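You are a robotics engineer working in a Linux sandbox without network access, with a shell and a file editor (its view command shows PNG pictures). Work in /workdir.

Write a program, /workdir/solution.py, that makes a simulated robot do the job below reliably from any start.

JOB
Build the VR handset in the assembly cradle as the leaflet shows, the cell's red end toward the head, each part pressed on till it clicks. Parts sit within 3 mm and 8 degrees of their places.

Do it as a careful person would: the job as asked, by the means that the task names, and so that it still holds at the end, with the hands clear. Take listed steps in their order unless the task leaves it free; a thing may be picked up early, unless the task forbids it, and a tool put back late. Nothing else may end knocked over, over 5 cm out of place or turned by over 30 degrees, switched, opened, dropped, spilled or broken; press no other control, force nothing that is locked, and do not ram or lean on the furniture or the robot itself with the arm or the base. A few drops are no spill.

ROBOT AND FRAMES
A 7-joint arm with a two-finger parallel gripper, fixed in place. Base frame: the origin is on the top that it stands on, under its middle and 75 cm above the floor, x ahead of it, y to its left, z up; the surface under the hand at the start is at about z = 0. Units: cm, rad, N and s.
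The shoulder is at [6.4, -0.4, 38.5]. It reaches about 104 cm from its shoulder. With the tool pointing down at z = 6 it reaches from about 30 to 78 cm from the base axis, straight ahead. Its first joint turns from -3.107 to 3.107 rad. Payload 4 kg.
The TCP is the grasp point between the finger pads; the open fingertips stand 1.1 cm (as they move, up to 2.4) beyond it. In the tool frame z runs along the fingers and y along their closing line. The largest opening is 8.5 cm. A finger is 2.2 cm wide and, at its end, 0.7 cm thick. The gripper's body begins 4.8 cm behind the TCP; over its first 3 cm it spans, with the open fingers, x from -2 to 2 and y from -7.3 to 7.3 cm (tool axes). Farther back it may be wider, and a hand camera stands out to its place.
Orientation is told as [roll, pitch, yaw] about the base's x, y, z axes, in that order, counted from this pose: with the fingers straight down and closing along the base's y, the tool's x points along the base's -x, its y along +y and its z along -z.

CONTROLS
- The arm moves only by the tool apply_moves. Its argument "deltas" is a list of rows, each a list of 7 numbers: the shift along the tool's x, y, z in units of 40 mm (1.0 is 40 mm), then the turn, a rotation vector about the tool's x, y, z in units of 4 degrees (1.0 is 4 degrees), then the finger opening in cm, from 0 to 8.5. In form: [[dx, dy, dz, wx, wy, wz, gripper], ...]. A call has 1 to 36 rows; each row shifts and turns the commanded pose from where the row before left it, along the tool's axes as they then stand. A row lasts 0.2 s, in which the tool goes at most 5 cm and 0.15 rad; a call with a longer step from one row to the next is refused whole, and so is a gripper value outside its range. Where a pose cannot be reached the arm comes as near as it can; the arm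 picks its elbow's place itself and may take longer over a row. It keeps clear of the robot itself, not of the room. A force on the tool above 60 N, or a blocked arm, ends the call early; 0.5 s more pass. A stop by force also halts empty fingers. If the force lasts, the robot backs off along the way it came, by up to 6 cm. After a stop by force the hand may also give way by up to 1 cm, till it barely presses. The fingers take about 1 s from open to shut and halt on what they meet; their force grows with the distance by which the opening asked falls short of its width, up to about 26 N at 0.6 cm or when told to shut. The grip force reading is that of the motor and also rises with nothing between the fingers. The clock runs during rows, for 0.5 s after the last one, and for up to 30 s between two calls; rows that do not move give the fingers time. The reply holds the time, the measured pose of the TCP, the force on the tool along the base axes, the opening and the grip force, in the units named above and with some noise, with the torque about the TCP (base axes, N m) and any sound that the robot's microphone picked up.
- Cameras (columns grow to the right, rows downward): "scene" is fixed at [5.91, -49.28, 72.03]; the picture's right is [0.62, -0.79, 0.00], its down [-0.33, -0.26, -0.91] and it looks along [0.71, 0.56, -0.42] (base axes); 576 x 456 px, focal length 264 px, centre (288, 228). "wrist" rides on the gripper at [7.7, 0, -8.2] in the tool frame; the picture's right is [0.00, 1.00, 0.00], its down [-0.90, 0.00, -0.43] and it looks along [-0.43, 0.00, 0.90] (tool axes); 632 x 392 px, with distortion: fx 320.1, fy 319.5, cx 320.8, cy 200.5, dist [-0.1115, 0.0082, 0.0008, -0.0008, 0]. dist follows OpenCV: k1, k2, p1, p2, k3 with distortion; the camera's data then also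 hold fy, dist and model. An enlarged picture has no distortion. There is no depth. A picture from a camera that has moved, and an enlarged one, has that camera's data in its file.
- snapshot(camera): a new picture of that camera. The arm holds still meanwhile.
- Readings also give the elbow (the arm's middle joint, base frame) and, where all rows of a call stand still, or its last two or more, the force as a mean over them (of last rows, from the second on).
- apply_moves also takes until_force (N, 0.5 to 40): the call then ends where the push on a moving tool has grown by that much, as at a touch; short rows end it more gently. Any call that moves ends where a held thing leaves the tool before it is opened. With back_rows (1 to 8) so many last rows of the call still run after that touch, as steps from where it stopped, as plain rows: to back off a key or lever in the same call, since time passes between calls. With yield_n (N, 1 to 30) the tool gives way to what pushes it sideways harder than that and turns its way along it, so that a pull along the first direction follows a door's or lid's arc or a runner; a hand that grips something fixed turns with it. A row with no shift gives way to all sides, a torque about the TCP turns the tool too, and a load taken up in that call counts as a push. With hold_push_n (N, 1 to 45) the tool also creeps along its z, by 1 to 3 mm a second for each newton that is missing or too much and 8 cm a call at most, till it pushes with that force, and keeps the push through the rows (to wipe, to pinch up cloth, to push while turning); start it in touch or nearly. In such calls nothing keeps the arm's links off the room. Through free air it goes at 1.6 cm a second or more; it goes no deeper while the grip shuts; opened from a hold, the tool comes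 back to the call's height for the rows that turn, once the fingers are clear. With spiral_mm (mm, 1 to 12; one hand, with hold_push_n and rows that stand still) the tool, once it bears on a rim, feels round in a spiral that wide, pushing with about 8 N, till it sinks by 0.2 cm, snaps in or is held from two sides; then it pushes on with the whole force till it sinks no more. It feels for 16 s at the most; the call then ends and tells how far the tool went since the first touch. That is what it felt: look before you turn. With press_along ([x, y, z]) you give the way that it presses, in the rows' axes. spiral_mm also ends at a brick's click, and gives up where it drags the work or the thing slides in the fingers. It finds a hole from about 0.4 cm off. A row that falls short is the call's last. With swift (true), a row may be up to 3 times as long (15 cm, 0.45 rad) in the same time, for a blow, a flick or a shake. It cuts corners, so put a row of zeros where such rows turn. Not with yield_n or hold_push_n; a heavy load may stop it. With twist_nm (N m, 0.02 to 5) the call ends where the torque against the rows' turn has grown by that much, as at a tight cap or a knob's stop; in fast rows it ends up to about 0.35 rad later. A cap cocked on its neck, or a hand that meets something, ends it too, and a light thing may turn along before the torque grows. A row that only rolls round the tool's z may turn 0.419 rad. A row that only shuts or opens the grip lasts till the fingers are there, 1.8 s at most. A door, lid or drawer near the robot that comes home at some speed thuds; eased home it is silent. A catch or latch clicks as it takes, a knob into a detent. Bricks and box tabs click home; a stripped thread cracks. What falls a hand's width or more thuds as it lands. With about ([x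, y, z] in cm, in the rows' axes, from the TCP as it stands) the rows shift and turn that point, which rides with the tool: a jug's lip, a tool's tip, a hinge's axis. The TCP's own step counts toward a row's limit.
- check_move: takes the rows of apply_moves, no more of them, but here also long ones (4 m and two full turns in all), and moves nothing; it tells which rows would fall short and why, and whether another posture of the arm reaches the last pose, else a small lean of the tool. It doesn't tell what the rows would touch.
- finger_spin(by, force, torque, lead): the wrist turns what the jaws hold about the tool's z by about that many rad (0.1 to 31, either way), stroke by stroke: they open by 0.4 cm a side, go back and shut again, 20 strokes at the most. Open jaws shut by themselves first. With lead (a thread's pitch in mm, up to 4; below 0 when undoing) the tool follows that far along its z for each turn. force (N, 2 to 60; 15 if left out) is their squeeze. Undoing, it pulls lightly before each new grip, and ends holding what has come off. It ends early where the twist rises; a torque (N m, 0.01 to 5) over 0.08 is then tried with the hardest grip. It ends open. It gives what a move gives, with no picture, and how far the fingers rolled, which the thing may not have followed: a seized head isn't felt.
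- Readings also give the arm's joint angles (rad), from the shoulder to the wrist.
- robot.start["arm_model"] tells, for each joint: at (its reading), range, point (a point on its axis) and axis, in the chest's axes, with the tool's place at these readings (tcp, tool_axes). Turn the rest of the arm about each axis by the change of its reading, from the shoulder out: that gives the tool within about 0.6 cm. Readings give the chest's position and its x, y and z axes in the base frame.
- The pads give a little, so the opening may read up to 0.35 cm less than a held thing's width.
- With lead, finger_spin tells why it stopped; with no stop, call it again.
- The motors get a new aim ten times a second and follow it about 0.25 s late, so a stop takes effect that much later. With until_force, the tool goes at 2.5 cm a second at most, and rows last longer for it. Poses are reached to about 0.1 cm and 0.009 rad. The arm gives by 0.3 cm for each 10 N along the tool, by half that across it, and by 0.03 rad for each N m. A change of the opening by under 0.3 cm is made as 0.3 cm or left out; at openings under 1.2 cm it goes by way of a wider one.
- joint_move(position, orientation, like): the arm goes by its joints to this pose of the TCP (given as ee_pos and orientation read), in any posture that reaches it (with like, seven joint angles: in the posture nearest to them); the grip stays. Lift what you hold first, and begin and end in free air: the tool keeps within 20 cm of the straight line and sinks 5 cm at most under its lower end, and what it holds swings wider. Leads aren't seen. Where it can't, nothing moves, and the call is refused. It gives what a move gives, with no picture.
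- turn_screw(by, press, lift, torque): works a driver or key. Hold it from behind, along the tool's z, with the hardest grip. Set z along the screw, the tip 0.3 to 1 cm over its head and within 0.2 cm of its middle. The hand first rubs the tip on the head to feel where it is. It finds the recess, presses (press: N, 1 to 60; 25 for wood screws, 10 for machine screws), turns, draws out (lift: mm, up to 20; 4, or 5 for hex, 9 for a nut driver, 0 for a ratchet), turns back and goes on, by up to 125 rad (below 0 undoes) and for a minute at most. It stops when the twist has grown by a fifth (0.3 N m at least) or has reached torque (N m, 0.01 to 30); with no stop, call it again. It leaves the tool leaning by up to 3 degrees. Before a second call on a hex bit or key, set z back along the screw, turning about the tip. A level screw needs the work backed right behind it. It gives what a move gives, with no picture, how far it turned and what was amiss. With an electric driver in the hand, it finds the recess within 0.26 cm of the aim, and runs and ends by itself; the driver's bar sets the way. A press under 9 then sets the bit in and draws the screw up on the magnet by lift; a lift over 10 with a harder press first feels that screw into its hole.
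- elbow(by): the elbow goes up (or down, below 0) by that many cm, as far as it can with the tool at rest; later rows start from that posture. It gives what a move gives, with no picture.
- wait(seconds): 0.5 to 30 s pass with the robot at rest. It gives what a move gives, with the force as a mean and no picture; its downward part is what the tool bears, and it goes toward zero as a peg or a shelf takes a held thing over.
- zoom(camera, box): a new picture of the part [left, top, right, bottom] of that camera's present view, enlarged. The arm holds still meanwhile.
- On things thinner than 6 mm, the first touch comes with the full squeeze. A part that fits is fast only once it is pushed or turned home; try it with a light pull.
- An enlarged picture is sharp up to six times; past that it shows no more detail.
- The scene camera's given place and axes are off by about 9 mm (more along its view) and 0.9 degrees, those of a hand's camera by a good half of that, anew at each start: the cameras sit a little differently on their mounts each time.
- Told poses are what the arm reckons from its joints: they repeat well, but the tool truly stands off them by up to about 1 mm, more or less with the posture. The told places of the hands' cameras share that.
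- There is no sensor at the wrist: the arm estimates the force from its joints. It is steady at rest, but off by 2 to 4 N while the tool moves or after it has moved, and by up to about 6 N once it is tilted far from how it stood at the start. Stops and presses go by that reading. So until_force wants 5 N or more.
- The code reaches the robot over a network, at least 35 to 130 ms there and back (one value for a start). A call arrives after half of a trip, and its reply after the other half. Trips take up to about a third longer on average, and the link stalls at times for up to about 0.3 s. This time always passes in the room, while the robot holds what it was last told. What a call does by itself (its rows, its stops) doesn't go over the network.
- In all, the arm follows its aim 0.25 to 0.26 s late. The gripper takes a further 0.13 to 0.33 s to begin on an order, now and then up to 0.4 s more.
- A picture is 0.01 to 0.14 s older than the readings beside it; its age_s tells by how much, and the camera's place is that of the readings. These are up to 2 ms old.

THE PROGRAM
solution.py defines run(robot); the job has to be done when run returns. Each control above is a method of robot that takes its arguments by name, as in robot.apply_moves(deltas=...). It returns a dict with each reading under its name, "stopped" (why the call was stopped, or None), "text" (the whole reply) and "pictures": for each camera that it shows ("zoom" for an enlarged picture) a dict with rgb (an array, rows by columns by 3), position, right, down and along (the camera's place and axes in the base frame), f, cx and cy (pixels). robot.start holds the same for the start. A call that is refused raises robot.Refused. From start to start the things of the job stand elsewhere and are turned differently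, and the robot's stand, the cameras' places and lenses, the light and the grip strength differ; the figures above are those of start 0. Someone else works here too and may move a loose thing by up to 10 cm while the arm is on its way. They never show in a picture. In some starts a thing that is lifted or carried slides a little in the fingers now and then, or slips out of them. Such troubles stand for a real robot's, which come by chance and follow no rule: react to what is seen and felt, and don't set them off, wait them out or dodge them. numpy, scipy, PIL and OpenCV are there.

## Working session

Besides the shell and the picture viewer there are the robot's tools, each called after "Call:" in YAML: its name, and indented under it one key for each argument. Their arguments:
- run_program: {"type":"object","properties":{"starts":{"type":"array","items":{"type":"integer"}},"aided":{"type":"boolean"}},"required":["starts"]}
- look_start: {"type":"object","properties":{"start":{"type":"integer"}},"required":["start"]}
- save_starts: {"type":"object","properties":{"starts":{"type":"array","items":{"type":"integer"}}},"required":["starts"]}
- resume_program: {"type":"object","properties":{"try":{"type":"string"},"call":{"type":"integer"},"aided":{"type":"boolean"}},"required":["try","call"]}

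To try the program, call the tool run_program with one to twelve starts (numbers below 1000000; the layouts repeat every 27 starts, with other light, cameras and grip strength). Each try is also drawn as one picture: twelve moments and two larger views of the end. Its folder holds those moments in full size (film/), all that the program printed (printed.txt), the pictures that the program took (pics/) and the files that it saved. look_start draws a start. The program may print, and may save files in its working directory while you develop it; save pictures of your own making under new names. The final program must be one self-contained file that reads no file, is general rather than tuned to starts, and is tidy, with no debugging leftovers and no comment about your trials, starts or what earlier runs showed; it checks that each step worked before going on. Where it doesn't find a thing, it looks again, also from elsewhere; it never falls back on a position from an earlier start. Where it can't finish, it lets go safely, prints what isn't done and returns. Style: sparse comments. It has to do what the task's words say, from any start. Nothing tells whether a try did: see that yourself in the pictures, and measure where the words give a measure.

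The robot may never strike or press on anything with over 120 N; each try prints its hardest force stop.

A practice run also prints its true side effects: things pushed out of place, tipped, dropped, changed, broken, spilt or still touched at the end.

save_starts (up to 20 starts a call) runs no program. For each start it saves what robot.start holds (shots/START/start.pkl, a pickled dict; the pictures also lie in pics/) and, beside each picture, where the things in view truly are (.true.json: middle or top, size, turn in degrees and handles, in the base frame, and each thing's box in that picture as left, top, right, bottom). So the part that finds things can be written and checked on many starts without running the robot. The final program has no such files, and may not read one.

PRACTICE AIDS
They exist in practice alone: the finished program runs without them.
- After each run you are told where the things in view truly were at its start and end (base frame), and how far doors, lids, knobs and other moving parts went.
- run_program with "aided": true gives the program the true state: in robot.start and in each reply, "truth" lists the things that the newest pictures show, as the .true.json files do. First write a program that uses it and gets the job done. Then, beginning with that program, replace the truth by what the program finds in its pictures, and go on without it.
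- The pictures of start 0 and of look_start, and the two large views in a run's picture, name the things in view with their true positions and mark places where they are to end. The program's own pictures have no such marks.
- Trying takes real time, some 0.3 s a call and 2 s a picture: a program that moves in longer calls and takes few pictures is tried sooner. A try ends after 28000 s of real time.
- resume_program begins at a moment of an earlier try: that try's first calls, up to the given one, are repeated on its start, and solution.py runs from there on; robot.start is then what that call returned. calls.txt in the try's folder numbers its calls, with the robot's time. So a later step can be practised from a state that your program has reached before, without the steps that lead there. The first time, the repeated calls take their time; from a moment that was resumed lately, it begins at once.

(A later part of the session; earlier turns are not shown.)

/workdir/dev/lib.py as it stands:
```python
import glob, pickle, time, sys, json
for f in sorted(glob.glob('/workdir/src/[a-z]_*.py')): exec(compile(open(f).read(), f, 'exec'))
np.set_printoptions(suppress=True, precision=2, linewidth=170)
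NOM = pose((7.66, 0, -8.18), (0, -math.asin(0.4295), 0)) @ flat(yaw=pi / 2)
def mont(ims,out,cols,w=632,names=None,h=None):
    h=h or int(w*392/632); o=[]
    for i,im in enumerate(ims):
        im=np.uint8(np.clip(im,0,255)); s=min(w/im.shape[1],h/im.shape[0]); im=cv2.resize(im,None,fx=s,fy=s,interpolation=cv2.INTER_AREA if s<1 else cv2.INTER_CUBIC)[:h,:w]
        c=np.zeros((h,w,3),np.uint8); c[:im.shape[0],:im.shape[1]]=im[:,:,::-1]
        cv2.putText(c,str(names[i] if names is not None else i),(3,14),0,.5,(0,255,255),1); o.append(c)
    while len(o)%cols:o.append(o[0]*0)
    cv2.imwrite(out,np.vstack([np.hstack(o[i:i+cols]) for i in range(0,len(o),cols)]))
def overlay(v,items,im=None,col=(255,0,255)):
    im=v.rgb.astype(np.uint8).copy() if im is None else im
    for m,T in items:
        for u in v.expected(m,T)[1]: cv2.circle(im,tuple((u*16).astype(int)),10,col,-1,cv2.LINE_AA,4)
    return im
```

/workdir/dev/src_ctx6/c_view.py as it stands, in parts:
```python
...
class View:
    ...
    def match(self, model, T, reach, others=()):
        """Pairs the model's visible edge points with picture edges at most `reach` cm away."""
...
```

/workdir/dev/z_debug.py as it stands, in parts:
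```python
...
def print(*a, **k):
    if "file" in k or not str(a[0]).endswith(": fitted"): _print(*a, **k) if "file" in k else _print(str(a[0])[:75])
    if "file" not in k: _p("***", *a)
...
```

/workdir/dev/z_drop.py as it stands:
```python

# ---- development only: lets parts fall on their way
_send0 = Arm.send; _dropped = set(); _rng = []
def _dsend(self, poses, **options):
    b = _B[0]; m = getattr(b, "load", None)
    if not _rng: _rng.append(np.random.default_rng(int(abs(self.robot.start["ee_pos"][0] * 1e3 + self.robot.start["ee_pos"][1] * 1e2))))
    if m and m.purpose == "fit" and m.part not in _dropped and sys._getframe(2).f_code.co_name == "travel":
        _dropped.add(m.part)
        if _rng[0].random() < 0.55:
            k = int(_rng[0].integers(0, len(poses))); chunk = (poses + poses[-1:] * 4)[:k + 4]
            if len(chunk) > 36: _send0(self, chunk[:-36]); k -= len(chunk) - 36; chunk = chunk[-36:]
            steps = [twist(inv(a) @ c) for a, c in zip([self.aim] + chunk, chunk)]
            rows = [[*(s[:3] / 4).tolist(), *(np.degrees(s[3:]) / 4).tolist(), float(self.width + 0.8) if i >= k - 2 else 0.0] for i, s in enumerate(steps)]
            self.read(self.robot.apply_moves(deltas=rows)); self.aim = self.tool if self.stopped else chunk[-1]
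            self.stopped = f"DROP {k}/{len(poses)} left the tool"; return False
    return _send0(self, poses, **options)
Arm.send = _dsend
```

Call:
run_program:
  starts: [81,82,83,84,86,87,88,89]

```text
start 81: the program ran to its end; ended at 1225 s after 486 calls; force stops 0; side effects: none; picture: runs/063_start81/film.png
truly, at the start (base frame, cm): lower shell middle [64.8, 1.1, 1.0], turned 111.0 degrees; circuit board middle [31.7, 34.1, 0.7], turned -29.0 degrees; stick module middle [26.1, 17.4, 1.2], turned 17.0 degrees; square key middle [50.0, 22.9, 1.0], turned 96.0 degrees; square key middle [21.3, 19.2, 1.0], turned 159.0 degrees; face plate middle [28.6, 27.5, 0.9], turned 22.0 degrees; thumb cap middle [42.0, 1.9, 0.8], turned 65.0 degrees; battery cell middle [45.0, 9.1, 0.7], turned -131.0 degrees; battery cover middle [74.2, 13.2, 0.8], turned 92.0 degrees; leaflet middle [57.6, 36.0, 14.2], turned -3.0 degrees; pen pot middle [19.5, 65.0, 4.9], turned 180.0 degrees; right black folder cover flap middle [40.3, 70.0, 1.0], turned to -0.0 degrees (shut 0.0, open 180.0)
truly, at the end (base frame, cm): lower shell middle [40.1, 18.5, 1.6], turned 0.0 degrees; circuit board middle [35.5, 18.5, 2.5], turned 0.0 degrees; stick module middle [34.5, 18.5, 3.2], turned 0.0 degrees; square key middle [50.0, 22.9, 1.0], turned 96.0 degrees; square key middle [52.1, 6.5, 1.0], turned 90.0 degrees; face plate middle [28.6, 27.5, 0.9], turned 22.0 degrees; thumb cap middle [42.0, 1.9, 0.8], turned 65.0 degrees; battery cell middle [45.0, 9.1, 0.7], turned -131.0 degrees; battery cover middle [74.2, 13.2, 0.8], turned 92.0 degrees; leaflet middle [57.6, 36.0, 14.2], turned -3.0 degrees; blue binder middle [81.5, 18.5, 9.2], turned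 0.0 degrees; green binder middle [85.9, 18.5, 9.2], turned 0.0 degrees; parts rest middle [16.5, 11.5, 0.8], turned 0.0 degrees; orange binder middle [90.3, 18.5, 9.2], turned 0.0 degrees; slotted sorter middle [92.5, 18.5, 2.5], turned 0.0 degrees; red binder middle [94.7, 18.5, 9.2], turned 0.0 degrees
truly, parts that move: right black folder cover flap turns from 0 (shut) to 180 (open) degrees: -0 at the start, -0 to -0 on the way, -0 at the end
lower shell: DROP 6/18 left the tool
first key: DROP 9/11 left the tool
first key: no way to take the first key
first key: no way to take the first key
first key: no way to take the first key
first key: no way to take the first key
first key: no way to take the first key
first key: no way to take the first key
first key: no way to take the first key
first key: no way to take the first key
first key: no way to take the first key
first key: the first key is not where it was
first key: the first key slid too far in the fingers
first key: the first key does not enter its seat
first key: the first key does not enter its seat
first key: the first key does not enter its seat
first key: the first key does not enter its seat
first key: the first key does not enter its seat
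first key: the first key does not enter its seat
Stopped, as the first key would not go in. Not fitted: first key, second ke
cpu 270

start 82: the program ran to its end; ended at 688 s after 376 calls; force stops 0; side effects: none; picture: runs/063_start82/film.png
truly, at the start (base frame, cm): lower shell middle [78.1, 16.9, 1.0], turned 23.0 degrees; circuit board middle [50.2, 5.6, 0.7], turned 43.0 degrees; stick module middle [18.1, 24.0, 1.2], turned 175.0 degrees; square key middle [41.5, -2.3, 1.0], turned 15.0 degrees; square key middle [34.0, -5.1, 1.0], turned 19.0 degrees; face plate middle [52.4, -5.8, 0.9], turned 24.0 degrees; battery cell middle [41.5, 5.0, 0.7], turned -31.0 degrees; battery cover middle [71.0, -3.8, 0.8], turned 160.0 degrees; ballpoint pen middle [28.6, 59.1, 6.4], turned -180.0 degrees; ballpoint pen middle [28.7, 61.5, 6.4], turned 180.0 degrees; pen pot middle [29.5, 60.0, 4.9], turned 180.0 degrees; label printer plug middle [9.5, 46.5, 3.2], turned 180.0 degrees; printer lid middle [16.5, 69.9, 8.3], turned to -0.0 degrees (shut 0.0, open 105.0); charging tray plug middle [-1.5, 46.5, 3.2], turned 180.0 degrees; right black folder cover flap middle [50.3, 64.9, 1.0], turned to -0.0 degrees (shut 0.0, open 180.0); parts rest middle [26.5, 6.5, 0.8], turned 0.0 degrees
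truly, at the end (base frame, cm): lower shell middle [50.1, 13.4, 1.6], turned 0.0 degrees; circuit board middle [45.5, 13.4, 2.5], turned 0.0 degrees; stick module middle [44.5, 13.4, 3.2], turned -180.0 degrees; square key middle [46.6, 14.4, 3.4], turned -90.0 degrees; square key middle [46.6, 12.4, 3.4], turned 90.0 degrees; face plate middle [45.5, 13.4, 2.8], turned 0.0 degrees; thumb cap middle [44.5, 13.4, 4.6], turned -20.0 degrees; battery cover middle [53.0, 13.5, 2.7], turned 0.0 degrees; leaflet middle [67.6, 30.6, 14.2], turned 1.0 degrees; parts rest middle [26.5, 6.5, 0.8], turned 0.0 degrees; blue binder middle [91.5, 13.5, 9.2], turned 0.0 degrees
truly, parts that move: printer lid turns from 0 (shut) to 105 (open) degrees: -0 at the start, -0 to -0 on the way, -0 at the end; right black folder cover flap turns from 0 (shut) to 180 (open) degrees: -0 at the start, -0 to -0 on the way, -0 at the end
lower shell: DROP 6/10 left the tool
circuit board: DROP 2/7 left the tool
stick module: DROP 24/27 left the tool
first key: DROP 2/11 left the tool
face plate: DROP 6/9 left the tool
thumb cap: DROP 15/16 left the tool
thumb cap: the thumb cap is not where it was
battery cover: DROP 16/22 left the tool
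The handset is built.
cpu 117

start 83: the program ran to its end; ended at 1504 s after 614 calls; force stops 0; side effects: none; picture: runs/063_start83/film.png
truly, at the start (base frame, cm): lower shell middle [53.1, -2.3, 1.0], turned -5.0 degrees; circuit board middle [39.6, 17.1, 1.0], turned -56.0 degrees; stick module middle [24.5, 27.0, 1.2], turned 8.0 degrees; square key middle [23.0, 23.2, 1.0], turned -101.0 degrees; square key middle [27.0, 33.1, 1.0], turned -150.0 degrees; face plate middle [25.5, 3.7, 0.9], turned -41.0 degrees; thumb cap middle [36.7, -0.9, 0.8], turned 49.0 degrees; battery cell middle [12.0, 30.6, 0.7], turned 5.0 degrees; battery cover middle [66.1, 20.8, 0.8], turned -93.0 degrees; parts rest middle [16.5, 16.5, 0.8], turned 0.0 degrees; ballpoint pen middle [18.6, 69.1, 6.4], turned -180.0 degrees; ballpoint pen middle [18.7, 71.5, 6.4], turned 180.0 degrees; pen pot middle [19.5, 70.0, 4.9], turned 180.0 degrees; leaflet middle [57.1, 41.5, 14.2], turned -1.0 degrees
truly, at the end (base frame, cm): lower shell middle [40.2, 23.5, 1.6], turned 0.0 degrees; circuit board middle [35.5, 23.5, 2.5], turned 0.0 degrees; stick module middle [34.5, 23.5, 3.2], turned 180.0 degrees; square key middle [29.9, 31.9, 0.7], turned 133.0 degrees; square key middle [27.0, 33.1, 1.0], turned -150.0 degrees; face plate middle [25.5, 3.7, 0.9], turned -41.0 degrees; thumb cap middle [36.7, -0.9, 0.8], turned 49.0 degrees; battery cell middle [12.0, 30.6, 0.7], turned 5.0 degrees; battery cover middle [66.1, 20.8, 0.8], turned -93.0 degrees; parts rest middle [16.5, 16.5, 0.8], turned 0.0 degrees; leaflet middle [57.1, 41.5, 14.2], turned -1.0 degrees
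truly, parts that move: right black folder cover flap turns from 0 (shut) to 180 (open) degrees: -0 at the start, -0 to -0 on the way, -0 at the end
circuit board: DROP 7/10 left the tool
stick module: DROP 1/4 left the tool
first key: DROP 4/5 left the tool
first key: the first key is not where it was
first key: the first key is not where it was
first key: the first key is not where it was
first key: no way to take the first key
first key: the first key is not where it was
first key: no way to take the first key
first key: the first key is not where it was
first key: no way to take the first key
first key: no way to take the first key
first key: the first key is not where it was
first key: no way to take the first key
first key: the first key is not where it was
first key: the first key is not where it was
first key: the first key is not where it was
first key: the first key is not where it was
first key: the first key is not where it was
first key: the first key is not where it was
first key: no way to take the first key
first key: no way to take the first key
Stopped, as the first key would not go in. Not fitted: first key, second ke
cpu 659

start 84: the program ran to its end; ended at 665 s after 376 calls; force stops 0; side effects: none; picture: runs/063_start84/film.png
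truly, at the start (base frame, cm): lower shell middle [64.6, 12.1, 1.0], turned 99.0 degrees; circuit board middle [40.1, 11.8, 0.7], turned -89.0 degrees; stick module middle [16.5, 28.8, 1.2], turned 40.0 degrees; square key middle [21.3, 33.2, 1.0], turned -135.0 degrees; square key middle [34.2, 32.7, 1.0], turned 85.0 degrees; face plate middle [31.7, 7.9, 0.9], turned -11.0 degrees; thumb cap middle [55.1, 15.9, 0.8], turned 170.0 degrees; battery cell middle [32.3, 39.2, 0.7], turned 131.0 degrees; battery cover middle [63.3, 29.2, 0.8], turned -107.0 degrees; parts rest middle [21.5, 21.5, 0.8], turned 0.0 degrees; leaflet middle [59.2, 46.1, 14.2], turned 1.0 degrees; pen pot middle [24.5, 75.0, 4.9], turned 180.0 degrees
truly, at the end (base frame, cm): lower shell middle [45.2, 28.5, 1.6], turned 0.0 degrees; circuit board middle [40.6, 28.6, 2.5], turned 0.0 degrees; square key middle [41.7, 29.6, 3.4], turned 180.0 degrees; square key middle [41.7, 27.6, 3.4], turned 90.0 degrees; face plate middle [40.6, 28.6, 2.8], turned 0.0 degrees; thumb cap middle [39.6, 28.6, 4.6], turned 60.0 degrees; battery cover middle [48.1, 28.5, 2.7], turned 0.0 degrees; leaflet middle [59.2, 46.1, 14.2], turned 1.0 degrees; parts rest middle [21.5, 21.5, 0.8], turned 0.0 degrees; blue binder middle [86.5, 28.5, 9.2], turned 0.0 degrees
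truly, parts that move: right black folder cover flap turns from 0 (shut) to 180 (open) degrees: -0 at the start, -0 to -0 on the way, -0 at the end
lower shell: DROP 17/18 left the tool
first key: DROP 12/19 left the tool
second key: DROP 4/16 left the tool
thumb cap: DROP 0/7 left the tool
cell: DROP 3/7 left the tool
The handset is built.
cpu 125

start 86: the program ran to its end; ended at 1141 s after 524 calls; force stops 0; side effects: none; picture: runs/063_start86/film.png
truly, at the start (base frame, cm): lower shell middle [66.5, 4.9, 1.0], turned 152.0 degrees; circuit board middle [53.5, 12.2, 1.0], turned 40.0 degrees; stick module middle [36.8, 10.7, 1.2], turned 152.0 degrees; square key middle [41.8, 12.0, 1.0], turned -26.0 degrees; square key middle [28.4, 21.6, 1.0], turned -104.0 degrees; face plate middle [66.9, 21.8, 0.9], turned 92.0 degrees; thumb cap middle [48.6, -3.1, 0.8], turned 156.0 degrees; battery cell middle [49.4, 4.8, 0.7], turned -166.0 degrees; battery cover middle [81.4, 12.8, 0.8], turned -47.0 degrees; leaflet middle [60.9, 34.3, 14.2], turned -2.0 degrees; parts rest middle [26.5, 11.5, 0.8], turned 0.0 degrees
truly, at the end (base frame, cm): lower shell middle [50.1, 18.5, 1.6], turned 0.0 degrees; circuit board middle [45.4, 18.5, 2.5], turned 0.0 degrees; stick module middle [44.4, 18.5, 3.2], turned 91.0 degrees; square key middle [46.5, 19.5, 3.4], turned 90.0 degrees; square key middle [46.5, 17.5, 3.4], turned 0.0 degrees; face plate middle [45.4, 18.5, 2.8], turned 0.0 degrees; thumb cap middle [44.4, 18.5, 4.6], turned 156.0 degrees; battery cover middle [53.0, 18.5, 2.7], turned 0.0 degrees; leaflet middle [60.8, 34.4, 14.2], turned -2.0 degrees; parts rest middle [26.5, 11.5, 0.8], turned 0.0 degrees; blue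 binder middle [91.5, 18.5, 9.2], turned 0.0 degrees
truly, parts that move: right black folder cover flap turns from 0 (shut) to 180 (open) degrees: -0 at the start, -0 to -0 on the way, -0 at the end
lower shell: DROP 21/23 left the tool
circuit board: the circuit board is not where it was
circuit board: DROP 0/9 left the tool
first key: DROP 16/18 left the tool
first key: the first key is not where it was
first key: the first key does not enter its seat
first key: the first key does not enter its seat
first key: the first key is not where it was
first key: the first key does not enter its seat
first key: the first key is not where it was
second key: DROP 15/17 left the tool
face plate: DROP 1/18 left the tool
cell: DROP 22/23 left the tool
cell: no way to take the cell
cell: no way to take the cell
cell: no way to take the cell
battery cover: DROP 5/6 left the tool
The handset is built.
cpu 255

start 87: the program ran to its end; ended at 633 s after 337 calls; force stops 0; side effects: none; picture: runs/063_start87/film.png
truly, at the start (base frame, cm): lower shell middle [48.3, -27.0, 1.0], turned -41.0 degrees; circuit board middle [28.2, 26.7, 0.7], turned -122.0 degrees; stick module middle [47.0, 5.8, 1.2], turned 153.0 degrees; square key middle [29.5, 16.0, 1.0], turned -156.0 degrees; square key middle [9.3, 27.1, 1.0], turned -151.0 degrees; face plate middle [24.0, -10.3, 0.9], turned 175.0 degrees; battery cell middle [25.3, 18.8, 0.7], turned 42.0 degrees; battery cover middle [53.3, -14.5, 0.8], turned -122.0 degrees; ballpoint pen middle [55.0, 49.8, 6.4], turned 135.0 degrees; ballpoint pen middle [56.7, 51.5, 6.4], turned 135.0 degrees; pen pot middle [56.2, 49.9, 4.9], turned 135.0 degrees; label printer plug middle [32.5, 54.4, 3.2],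 turned 135.0 degrees; label printer cord middle [40.3, 60.2, 1.6]; printer lid middle [54.0, 66.0, 8.3], turned to -0.0 degrees (shut 0.0, open 105.0); charging tray plug middle [24.7, 62.2, 3.2], turned 135.0 degrees; right black folder cover flap middle [74.4, 38.7, 1.0], turned to -0.0 degrees (shut 0.0, open 180.0)
truly, at the end (base frame, cm): lower shell middle [38.0, 2.3, 1.6], turned -45.0 degrees; circuit board middle [34.7, 5.6, 2.5], turned -45.0 degrees; square key middle [34.7, 4.1, 3.4], turned 45.0 degrees; square key middle [36.2, 5.5, 3.4], turned 45.0 degrees; face plate middle [34.7, 5.6, 2.8], turned -45.0 degrees; thumb cap middle [34.0, 6.3, 4.6], turned 99.0 degrees; battery cover middle [40.0, 0.2, 2.7], turned -45.0 degrees; leaflet middle [62.1, 3.7, 14.2], turned -44.0 degrees; parts rest middle [16.3, 14.1, 0.8], turned -45.0 degrees; blue binder middle [67.2, -26.9, 9.2], turned -45.0 degrees; green binder middle [70.3, -30.0, 9.2], turned -45.0 degrees
truly, parts that move: printer lid turns from 0 (shut) to 105 (open) degrees: -0 at the start, -0 to -0 on the way, -0 at the end; right black folder cover flap turns from 0 (shut) to 180 (open) degrees: -0 at the start, -0 to -0 on the way, -0 at the end
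lower shell: DROP 3/13 left the tool
circuit board: DROP 4/15 left the tool
second key: DROP 6/13 left the tool
thumb cap: DROP 3/7 left the tool
cell: DROP 14/16 left the tool
The handset is built.
cpu 100

start 88: the program ran to its end; ended at 797 s after 290 calls; force stops 0; side effects: none; picture: runs/063_start88/film.png
truly, at the start (base frame, cm): lower shell middle [69.4, 15.3, 1.0], turned -114.0 degrees; circuit board middle [23.6, 12.3, 1.6], turned 154.0 degrees; stick module middle [30.7, 18.7, 1.2], turned 50.0 degrees; square key middle [47.6, 35.4, 1.0], turned 119.0 degrees; square key middle [35.2, 33.2, 1.0], turned -84.0 degrees; face plate middle [57.9, 34.9, 0.9], turned -83.0 degrees; thumb cap middle [72.8, 28.9, 0.8], turned 108.0 degrees; battery cover middle [44.6, 12.8, 0.8], turned 100.0 degrees; leaflet middle [62.2, 46.4, 14.2], turned -1.0 degrees; parts rest middle [20.8, 14.8, 0.8], turned -34.0 degrees
truly, at the end (base frame, cm): lower shell middle [45.1, 28.6, 1.6], turned 0.0 degrees; circuit board middle [40.4, 28.6, 2.5], turned 0.0 degrees; square key middle [47.6, 35.4, 1.0], turned 119.0 degrees; square key middle [35.6, 49.2, 0.7], turned 69.0 degrees; face plate middle [57.9, 34.9, 0.9], turned -83.0 degrees; battery cover middle [44.6, 12.8, 0.8], turned 100.0 degrees; leaflet middle [62.2, 46.4, 14.2], turned -1.0 degrees; parts rest middle [20.7, 14.8, 0.8], turned -34.0 degrees; ballpoint pen middle [23.7, 74.1, 6.4], turned -180.0 degrees; label printer plug middle [4.5, 61.5, 3.2], turned 180.0 degrees
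truly, parts that move: right black folder cover flap turns from 0 (shut) to 180 (open) degrees: -0 at the start, -0 to -0 on the way, -0 at the end
stick module: DROP 3/8 left the tool
first key: DROP 0/3 left the tool
first key: no way to take the first key
first key: no way to take the first key
first key: no way to take the first key
first key: no way to take the first key
first key: no way to take the first key
first key: no way to take the first key
first key: no way to take the first key
first key: no way to take the first key
first key: no way to take the first key
first key: no way to take the first key
first key: no way to take the first key
first key: no way to take the first key
first key: no way to take the first key
first key: no way to take the first key
first key: no way to take the first key
first key: no way to take the first key
first key: no way to take the first key
first key: no way to take the first key
first key: no way to take the first key
Stopped, as the first key would not go in. Not fitted: first key, second ke
cpu 183

start 89: the program ran to its end; ended at 640 s after 359 calls; force stops 0; side effects: none; picture: runs/063_start89/film.png
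truly, at the start (base frame, cm): lower shell middle [69.3, 10.6, 1.0], turned 178.0 degrees; circuit board middle [43.1, 22.2, 1.0], turned 131.0 degrees; stick module middle [52.9, 23.1, 1.2], turned -42.0 degrees; face plate middle [21.9, 33.1, 0.9], turned 48.0 degrees; thumb cap middle [49.8, 17.9, 0.8], turned -70.0 degrees; battery cell middle [30.4, 26.4, 1.0], turned 85.0 degrees; battery cover middle [61.8, 31.9, 0.8], turned -163.0 degrees
truly, at the end (base frame, cm): lower shell middle [40.2, 28.5, 1.6], turned 0.0 degrees; circuit board middle [35.6, 28.4, 2.5], turned 1.0 degrees; square key middle [36.7, 29.5, 3.4], turned 0.0 degrees; square key middle [36.7, 27.5, 3.4], turned -90.0 degrees; face plate middle [35.6, 28.4, 2.8], turned 1.0 degrees; thumb cap middle [34.6, 28.4, 4.6], turned -114.0 degrees; battery cover middle [43.2, 28.5, 2.7], turned 0.0 degrees; leaflet middle [54.0, 46.2, 14.2], turned -2.0 degrees; parts rest middle [16.5, 21.5, 0.8], turned 0.0 degrees; blue binder middle [81.5, 28.5, 9.2], turned 0.0 degrees; green binder middle [85.9, 28.5, 9.2], turned 0.0 degrees
lower shell: DROP 19/27 left the tool
circuit board: DROP 18/19 left the tool
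stick module: the stick module is not where it was
stick module: DROP 2/9 left the tool
first key: DROP 5/15 left the tool
thumb cap: DROP 1/7 left the tool
The handset is built.
cpu 110
```

```bash
cd /workdir; for s in 81 83; do echo == $s; grep -v "sight\|seat_fits\|look at\|press\|recognise\|POSTURE\|set_grip\|feel left" runs/063_start$s/trace.txt | awk '/first key: DROP/{f=1} f' | cut -c1-170 | awk '!/MOVE None|no way/' | head -$([ $s = 81 ] && echo 50 || echo 22); done
```

```text
== 81
  197 *** first key: DROP 9/11 left the tool
  207 triangulate #33 first key 0.63 [36.76 17.59  0.68] y0.5 t2.8
  227 triangulate #36 first key 0.63 [36.77 17.52  0.73] y0.5 t4.4
  247 triangulate #39 first key 0.56 [36.82 17.63  0.71] y0.1 t3.5
  266 triangulate #42 first key 0.63 [36.68 17.65  2.47] y-178.2 t173.1
  294 triangulate #45 first key 0.68 [36.73 17.58  0.72] y0.4 t2.2
  312 triangulate #48 first key 0.67 [36.77 17.6   0.72] y0.4 t2.3
  331 triangulate #51 first key 0.65 [36.8  17.63  0.72] y0.2 t2.9
  351 triangulate #54 first key 0.63 [36.83 17.59  0.73] y0.8 t4.2
  370 triangulate #57 first key 0.68 [36.81 17.56  0.76] y0.4 t3.3
  390 triangulate #60 first key 0.54 [37.54 17.45  6.29] y-179.7 t177.0
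  390 MOVE first key park cost 15.8 open 2.8 blockers [] held [ 0.16 -0.03 -1.09 -1.91 -1.9   0.5 ]
  427 pick at [34.84  0.44 10.79 -2.    0.46 -0.21] j [-0.07  0.76 -0.08  2.3  -1.37  0.46 -0.21]
  427 aim_grasp #61 first key 0.01 [37.43 17.81  6.29] y-179.4 t177.1 d [ 0.11  0.36 -0.01 -0.02 -0.07 -0.28]
  427 *** first key: the first key is not where it was
  438 triangulate #64 first key 0.72 [29.02 20.69  0.64] y-13.7 t71.3
  438 MOVE first key park cost 16.2 open 2.8 blockers [] held [ 1.39 -0.   -1.99  2.4  -0.01 -2.02]
  452 pick at [30.12  0.78  6.67 -1.03 -0.43 -0.26] j [ 1.58  0.94  0.4   2.48 -0.68 -0.29 -0.94]
  452 aim_grasp #65 first key 0.68 [28.97 20.71  0.64] y-14.7 t71.1 d [-0.02  0.01 -0.05  0.62 -0.18 -0.33]
  465 park at [44.47  0.1   5.84  1.46  0.17 -0.02] j [-0.38  0.98 -0.55  1.87  0.64  0.47  1.02]
  465 in_hand #66 first key 0.59 slip [ 0.02  0.03  0.   -0.   -0.04  0.12]
  471 park #67 first key 0.67 [50.14  3.57  0.66] y-178.3 t90.0 d [-0.    0.04 -0.01 -0.27  0.01 -0.  ]
  471 MOVE first key park cost 9.7 open 2.8 blockers [] held [ 0.9   0.   -2.95  1.6  -0.   -2.7 ]
  480 pick at [44.88  0.18  6.34  1.4  -0.49  0.09] j [ 0.38  1.   -0.14  1.66  0.75  0.9   0.49]
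  480 aim_grasp #68 first key 0.69 [50.16  3.65  0.66] y-175.6 t90.0 d [-0.01 -0.02  0.08 -0.01  0.01 -0.  ]
  492 park at [42.73  0.07  5.13  0.71  0.7  -0.81] j [-0.42  1.34  0.22  2.23  1.19 -1.42  0.34]
  492 in_hand #69 first key 0.48 slip [-0.02  0.   -0.   -0.01 -0.04  0.15]
  498 park #70 first key 0.65 [50.19  4.62  0.01] y44.6 t0.0 d [ 0.08  0.06  0.   -0.    0.   -0.35]
  498 MOVE first key fit cost 0.4 open 2.8 blockers [] held [ 0.    0.   -3.33 -0.    0.   -3.14]
  505 pick at [44.44  0.1   6.95  0.67 -0.   -0.  ] j [ 0.33  0.86  0.33  1.88  2.6  -0.49 -1.98]
  505 aim_grasp #71 first key 0.50 [50.11  4.57  0.02] y44.4 t0.0 d [-0.1   0.02  0.01 -0.   -0.   -0.25]
  513 fit at [36.28  0.57  8.68  1.   -0.    0.  ] j [ 0.72  0.73  0.22  2.15  2.65 -0.3  -1.67]
  513 in_hand #72 first key 0.55 slip [ 0.12  0.03 -0.18  0.02  0.18 -0.15]
  513 shell #72 0.71 [ 0.01 -0.    0.    0.    0.03 -0.17]
  536 SPIRAL z6.42 F[0.3, -0.1, 0.7] w1.29 g33.7  'time: 536.3\nee_pos: [36.61, 19.43, 6.42]\norientation: [0.0, -0.002, -1.579]\nwrist_force: [0.3, -0.1, 0.7]\ntorque: [
  538 in_hand #73 first key 0.73 slip [ 0.    0.02 -0.    0.01  0.13  0.02]
  538 shell #73 0.69 [-0.04 -0.    0.   -0.    0.04 -0.08]
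  561 SPIRAL z6.41 F[-0.8, 1.4, 0.2] w1.29 g33.4  'time: 561.2\nee_pos: [36.53, 19.35, 6.41]\norientation: [0.005, -0.007, -1.573]\nwrist_force: [-0.8, 1.4, 0.2]\ntorque:
  563 in_hand #74 first key 0.68 slip [-0.    0.    0.    0.    0.05 -0.  ]
  563 shell #74 0.71 [-0.05 -0.09  0.    0.    0.04  0.43]
  563 *** first key: the first key slid too far in the fingers
  570 let_go at [46.54  0.14  6.1  -0.14  0.    0.01] j [ 0.27  0.89  0.2   1.79  2.81 -0.5  -3.  ]
  579 untangle at [36.    0.2  21.98 -0.15 -0.   -0.12] j [ 0.75  0.39  0.71  2.2   2.64 -0.57 -2.77]
  596 triangulate #77 first key 0.69 [52.16  6.6   0.12] y0.2 t1.0
  596 MOVE first key fit cost 0.4 open 2.8 blockers [] held [ 0.    0.   -3.33 -0.   -0.   -3.14]
  600 pick at [46.54  0.14  7.13 -0.14  0.   -0.01] j [ 0.14  0.85  0.01  1.81 -0.03  0.46 -0.11]
  600 aim_grasp #78 first key 0.67 [52.15  6.59  0.13] y-0.1 t0.9 d [-0.01 -0.01  0.   -0.07  0.05 -0.31]
  610 fit at [36.42  0.57  8.64  1.    0.   -0.  ] j [ 0.39  0.75 -0.23  2.14  0.52  0.3   0.5 ]
  610 in_hand #79 first key 0.51 slip [ 0.03  0.04 -0.04  0.02 -0.1   0.03]
  610 shell #79 0.72 [-0.06 -0.09  0.    0.01  0.03  0.5 ]
== 83
  347 *** first key: DROP 4/5 left the tool
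  360 triangulate #48 first key 0.47 [36.58 23.08  3.86] y-0.4 t16.9
  370 triangulate #50 first key 0.52 [36.84 24.26  6.85] y179.5 t150.5
  370 MOVE first key park cost 14.0 open 2.8 blockers [] held [ 0.47  0.02 -0.66 -1.95 -1.93  0.54]
  406 pick at [38.97  0.66 11.07 -2.23 -0.   -0.  ] j [ 0.89  0.7   0.33  2.06 -0.5   0.45 -1.75]
  406 aim_grasp #51 first key 0.05 [36.69 24.19  6.85] y-177.3 t150.7 d [ 0.15 -0.07  0.03 -0.37 -1.61 -2.74]
  406 *** first key: the first key is not where it was
  418 triangulate #54 first key 0.89 [27.01 33.17  0.05] y29.9 t1.2
  424 triangulate #56 first key 0.91 [30.55 31.39  0.66] y39.2 t90.0
  424 MOVE first key park cost 13.5 open 2.8 blockers [] held [-0.49  0.   -2.05 -0.    1.77 -0.  ]
  448 pick at [39.81  0.89  6.41 -1.6   0.2  -0.  ] j [ 0.7   0.83 -0.05  2.02 -0.49  0.36 -0.98]
  448 aim_grasp #57 first key 0.16 [30.53 31.38  0.66] y-167.1 t89.9 d [-0.    0.01  0.01  0.26 -0.08  0.12]
  448 *** first key: the first key is not where it was
  461 triangulate #60 first key 0.90 [27.   33.15  0.06] y30.1 t0.6
  467 triangulate #62 first key 0.88 [30.54 31.37  0.65] y37.6 t90.0
  467 MOVE first key park cost 13.5 open 2.8 blockers [] held [-0.49  0.   -2.05 -0.    1.77 -0.  ]
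  488 pick at [39.78  0.89  6.34 -1.6   0.2  -0.  ] j [ 0.69  0.83 -0.06  2.02 -0.46  0.35 -1.  ]
  488 aim_grasp #63 first key 0.12 [30.52 31.37  0.65] y-167.2 t90.0 d [-0.01  0.01  0.02  0.35 -0.04  0.06]
  488 *** first key: the first key is not where it was
  501 triangulate #66 first key 0.90 [27.02 33.15  0.07] y30.0 t0.6
  514 triangulate #69 first key 0.87 [27.02 33.22  0.13] y30.0 t2.3
  520 triangulate #71 first key 0.42 [34.56 24.5   2.01] y-177.0 t89.0
```

```bash
cd /workdir && rm -f view/a.png; python3 dev/dbg.py 4 400 063_81:32r,33,63r,64,67,68r,70r,71r 063_83:47r,48,55,57; grep -h "triangulate\|DROP" runs/063_start86/trace.txt | awk '/first key: DROP/{f=1} f' | cut -c1-100 | head -20
```

```text
  239 *** first key: DROP 16/18 left the tool
  254 triangulate #42 first key 0.73 [53.47 26.78  1.9 ] y-95.3 t180.0
  289 triangulate #46 first key 0.62 [53.45 26.85  0.02] y84.5 t0.0
  401 triangulate #53 first key 0.67 [58.14  6.56  0.18] y-0.2 t1.0
  510 triangulate #60 first key 0.71 [58.13  6.43  1.9 ] y-89.6 t180.0
  553 triangulate #64 first key 0.71 [58.2   6.44  0.17] y0.8 t1.2
  661 triangulate #71 first key 0.66 [58.18  6.48  1.89] y-179.8 t180.0
  704 triangulate #75 first key 0.85 [58.19  6.42  1.92] y-179.2 t180.0
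  826 *** second key: DROP 15/17 left the tool
  842 triangulate #87 second key 0.90 [46.52 17.44  2.59] y-0.1 t1.1
  870 *** face plate: DROP 1/18 left the tool
  951 *** cell: DROP 22/23 left the tool
  1094 *** battery cover: DROP 5/6 left the tool
  1107 triangulate #117 battery cover 0.92 [54.62 15.39  1.17] y24.2 t31.3
```

View /workdir/view/a.png

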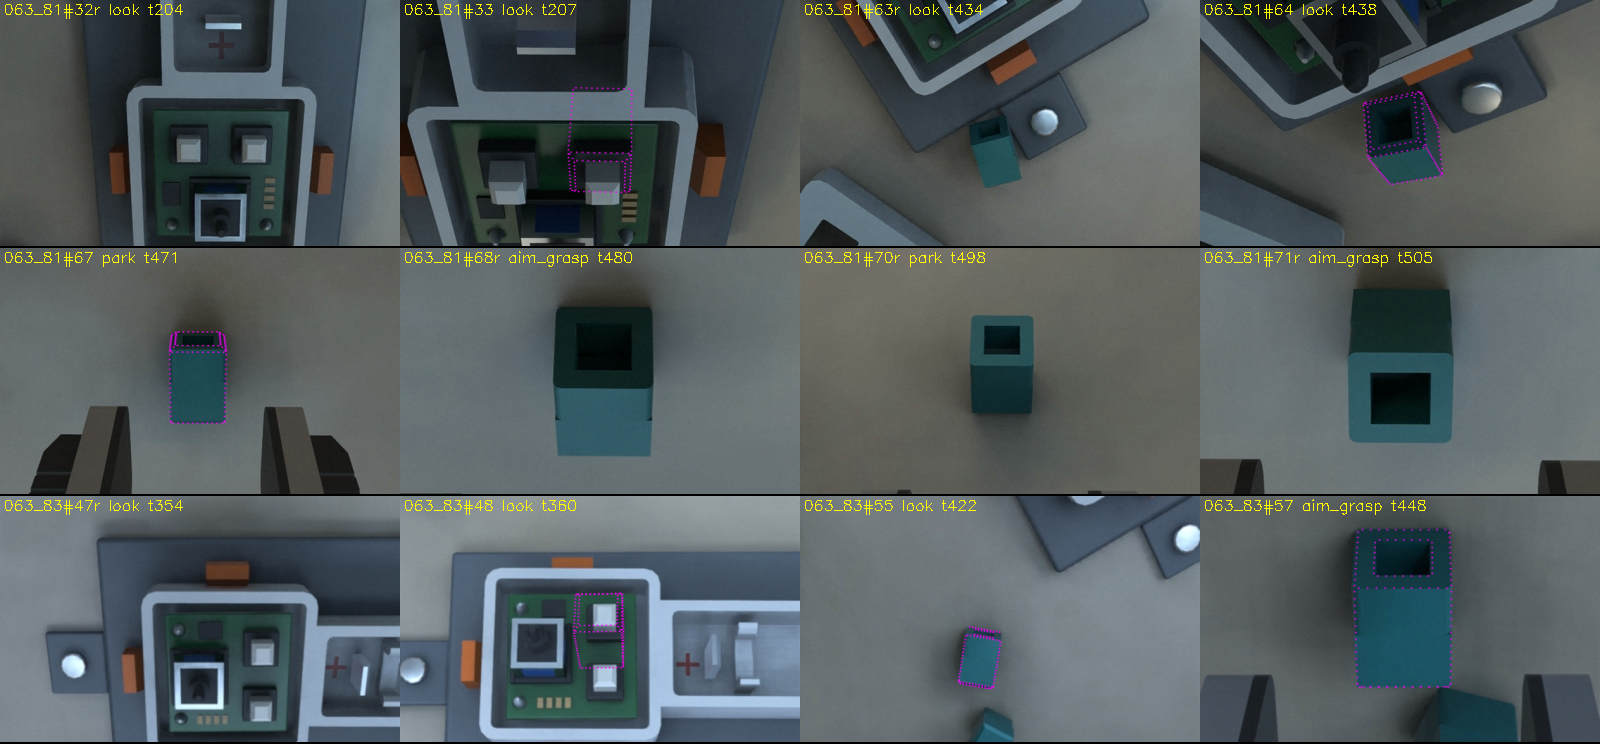

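```bash
cd /workdir && cat > dev/stats.py <<'EOF'
import glob,re,collections,numpy as np,sys
S=collections.defaultdict(list)
for f in glob.glob(sys.argv[1]):
    for l in open(f):
        m=re.match(r'\s+\d+ (aim_grasp|triangulate|in_hand|park|shell) #\d+ ([a-z ]*?) ?(-?\d\.\d\d)',l)
        if m: S[m[1],m[2].replace('first ','').replace('second ','')].append(float(m[3]))
for k in sorted(S):
    v=np.sort(S[k]); print(k,len(v),'low',v[v>.3][:7],'q25/50',np.percentile(v,[25,50]).round(2))
EOF
python3 dev/stats.py 'runs/0[236][0146]*/trace.txt'; grep -h triangulate runs/063*/trace.txt | grep -v key | cut -c1-90 | awk '{$1="";$2="";$3=""; print}' | sort
```

```text
('aim_grasp', 'battery cover') 25 low [0.74 0.81 0.82 0.83 0.85 0.86 0.87] q25/50 [0.86 0.88]
('aim_grasp', 'cell') 22 low [0.77 0.78 0.78 0.8  0.8  0.8  0.8 ] q25/50 [0.8  0.84]
('aim_grasp', 'circuit board') 40 low [0.63 0.78 0.81 0.81 0.81 0.83 0.85] q25/50 [0.85 0.88]
('aim_grasp', 'face plate') 24 low [0.57 0.66 0.9  0.92 0.93 0.93 0.94] q25/50 [0.93 0.96]
('aim_grasp', 'key') 43 low [0.8  0.8  0.83 0.84 0.85 0.85 0.85] q25/50 [0.86 0.89]
('aim_grasp', 'lower shell') 50 low [0.73 0.75 0.76 0.76 0.84 0.87 0.87] q25/50 [0.1  0.87]
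('aim_grasp', 'stick module') 23 low [0.78 0.8  0.81 0.81 0.83 0.84 0.84] q25/50 [0.84 0.87]
('aim_grasp', 'thumb cap') 21 low [0.87 0.89 0.9  0.9  0.92 0.92 0.94] q25/50 [0.92 0.95]
('in_hand', 'battery cover') 26 low [0.33 0.36 0.45 0.78 0.79 0.8  0.81] q25/50 [0.81 0.84]
('in_hand', 'cell') 22 low [0.65 0.66 0.66 0.67 0.68 0.68 0.7 ] q25/50 [0.68 0.75]
('in_hand', 'circuit board') 30 low [0.59 0.71 0.73 0.74 0.75 0.75 0.76] q25/50 [0.77 0.79]
('in_hand', 'face plate') 20 low [0.79 0.79 0.81 0.82 0.83 0.83 0.83] q25/50 [0.83 0.86]
('in_hand', 'key') 42 low [0.65 0.71 0.72 0.75 0.78 0.8  0.8 ] q25/50 [0.83 0.9 ]
('in_hand', 'lower shell') 29 low [0.72 0.75 0.77 0.78 0.8  0.8  0.81] q25/50 [0.82 0.84]
('in_hand', 'stick module') 21 low [0.75 0.76 0.78 0.78 0.79 0.83 0.83] q25/50 [0.83 0.85]
('in_hand', 'thumb cap') 38 low [0.48 0.49 0.49 0.53 0.53 0.53 0.54] q25/50 [0.55 0.73]
('park', 'battery cover') 5 low [0.41 0.85 0.87 0.95 0.98] q25/50 [0.85 0.87]
('park', 'cell') 4 low [0.42 0.8  0.85] q25/50 [0.39 0.61]
('park', 'circuit board') 6 low [0.77 0.85 0.86 0.86 0.87] q25/50 [0.79 0.86]
('park', 'key') 4 low [0.85 0.89 0.92 0.96] q25/50 [0.88 0.9 ]
('park', 'stick module') 2 low [0.85 0.86] q25/50 [0.85 0.86]
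('park', 'thumb cap') 1 low [0.99] q25/50 [0.99 0.99]
('shell', '') 175 low [0.49 0.53 0.57 0.59 0.62 0.63 0.63] q25/50 [0.74 0.78]
('triangulate', 'battery cover') 4 low [0.76 0.84 0.84 0.95] q25/50 [0.82 0.84]
('triangulate', 'cell') 11 low [0.72 0.85 0.85 0.85 0.88 0.89 0.91] q25/50 [0.85 0.89]
('triangulate', 'circuit board') 26 low [0.34 0.43 0.43 0.69 0.75 0.77 0.78] q25/50 [0.79 0.83]
('triangulate', 'face plate') 15 low [0.74 0.86 0.89 0.89 0.9  0.9  0.91] q25/50 [0.9  0.95]
('triangulate', 'key') 6 low [0.54 0.6  0.75 0.9  0.91 0.92] q25/50 [0.64 0.82]
('triangulate', 'lower shell') 22 low [0.5  0.5  0.5  0.5  0.5  0.51 0.51] q25/50 [0.51 0.52]
('triangulate', 'stick module') 1 low [0.84] q25/50 [0.84 0.84]
('triangulate', 'thumb cap') 21 low [0.32 0.86 0.87 0.87 0.87 0.88 0.88] q25/50 [0.87 0.89]
   battery cover 0.85 [58.63 9.45 0.23] y28.6 t7.9
   battery cover 0.92 [54.62 15.39 1.17] y24.2 t31.3
   cell 0.58 [43.98 23.3 -0.01] y1.0 t0.0
   cell 0.78 [41.22 -0.4 2.06] y157.6 t24.4
   cell 0.84 [30.44 26.52 0.29] y85.2 t6.1
   circuit board 0.79 [23.53 12.28 0.92] y153.9 t0.7
   circuit board 0.82 [43.13 22.31 0.39] y130.9 t7.1
   circuit board 0.84 [36.14 28.32 2.36] y7.6 t0.8
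   circuit board 0.84 [49.93 6.41 0.39] y48.4 t5.8
   circuit board 0.87 [39.54 17.19 0.44] y-56.3 t6.9
   circuit board 0.87 [53.48 12.23 0.52] y40.0 t7.3
   circuit board 0.89 [37.24 19.07 1.39] y-9.1 t32.3
   face plate 0.96 [48.03 9.36 1.28] y99.5 t30.0
   lower shell 0.78 [ 47.99 -27.19 0.04] y-41.6 t0.9
   lower shell 0.81 [57. 9.96 -0. ] y70.2 t0.1
   lower shell 0.82 [51.44 27.39 0.47] y-100.3 t9.9
   lower shell 0.85 [51.62 17.77 3.38] y11.3 t179.8
   lower shell 0.87 [45.08 28.45 0.54] y-0.4 t0.4
   lower shell 0.87 [57.72 14.78 1.62] y16.9 t1.0
   lower shell 0.92 [62.64 3.38 0.02] y86.2 t0.1
   stick module 0.26 [34.83 22.78 2.33] y3.4 t35.3
   stick module 0.27 [40.12 25.91 3.12] y-0.1 t4.2
   stick module 0.39 [25.68 2.21 0.73] y49.3 t2.1
   stick module 0.40 [36.76 29.63 0.92] y91.5 t16.6
   stick module 0.45 [37.44 30.1 4.41] y174.2 t89.5
   stick module 0.49 [37.26 30.31 3.35] y-91.7 t160.5
   stick module 0.72 [29.96 23.64 0.8 ] y-82.6 t90.0
   stick module 0.78 [27.92 28.51 0.81] y52.8 t90.0
   stick module 0.78 [52.93 23.58 0.8 ] y164.0 t90.0
   thumb cap 0.38 [34.29 10.15 1.01] y-64.7 t94.4
   thumb cap 0.39 [25.84 20.56 1.17] y-88.9 t75.6
   thumb cap 0.39 [39.82 4.1 6.37] y-142.9 t93.1
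   thumb cap 0.41 [41.23 -2.13 1.34] y-40.3 t65.5
   thumb cap 0.44 [44.86 0.21 1.81] y175.8 t87.8
   thumb cap 0.51 [37.95 8.75 1.15] y-50.4 t87.9
   thumb cap 0.83 [ 10.54 -17.78 0.9 ] y-91.7 t90.0
   thumb cap 0.87 [34.97 21.75 0.06] y3.0 t6.4
   thumb cap 0.90 [51.17 23.07 1.54] y-178.8 t180.0
   thumb cap 0.95 [50.6 0.05 0.5 ] y83.0 t65.9
   thumb cap 0.99 [34.92 21.65 1.57] y-174.8 t178.9
   thumb cap 0.99 [47.88 18. 1.55] y179.5 t180.0
   thumb cap 0.99 [48.9 15.36 0.49] y135.6 t65.9
```

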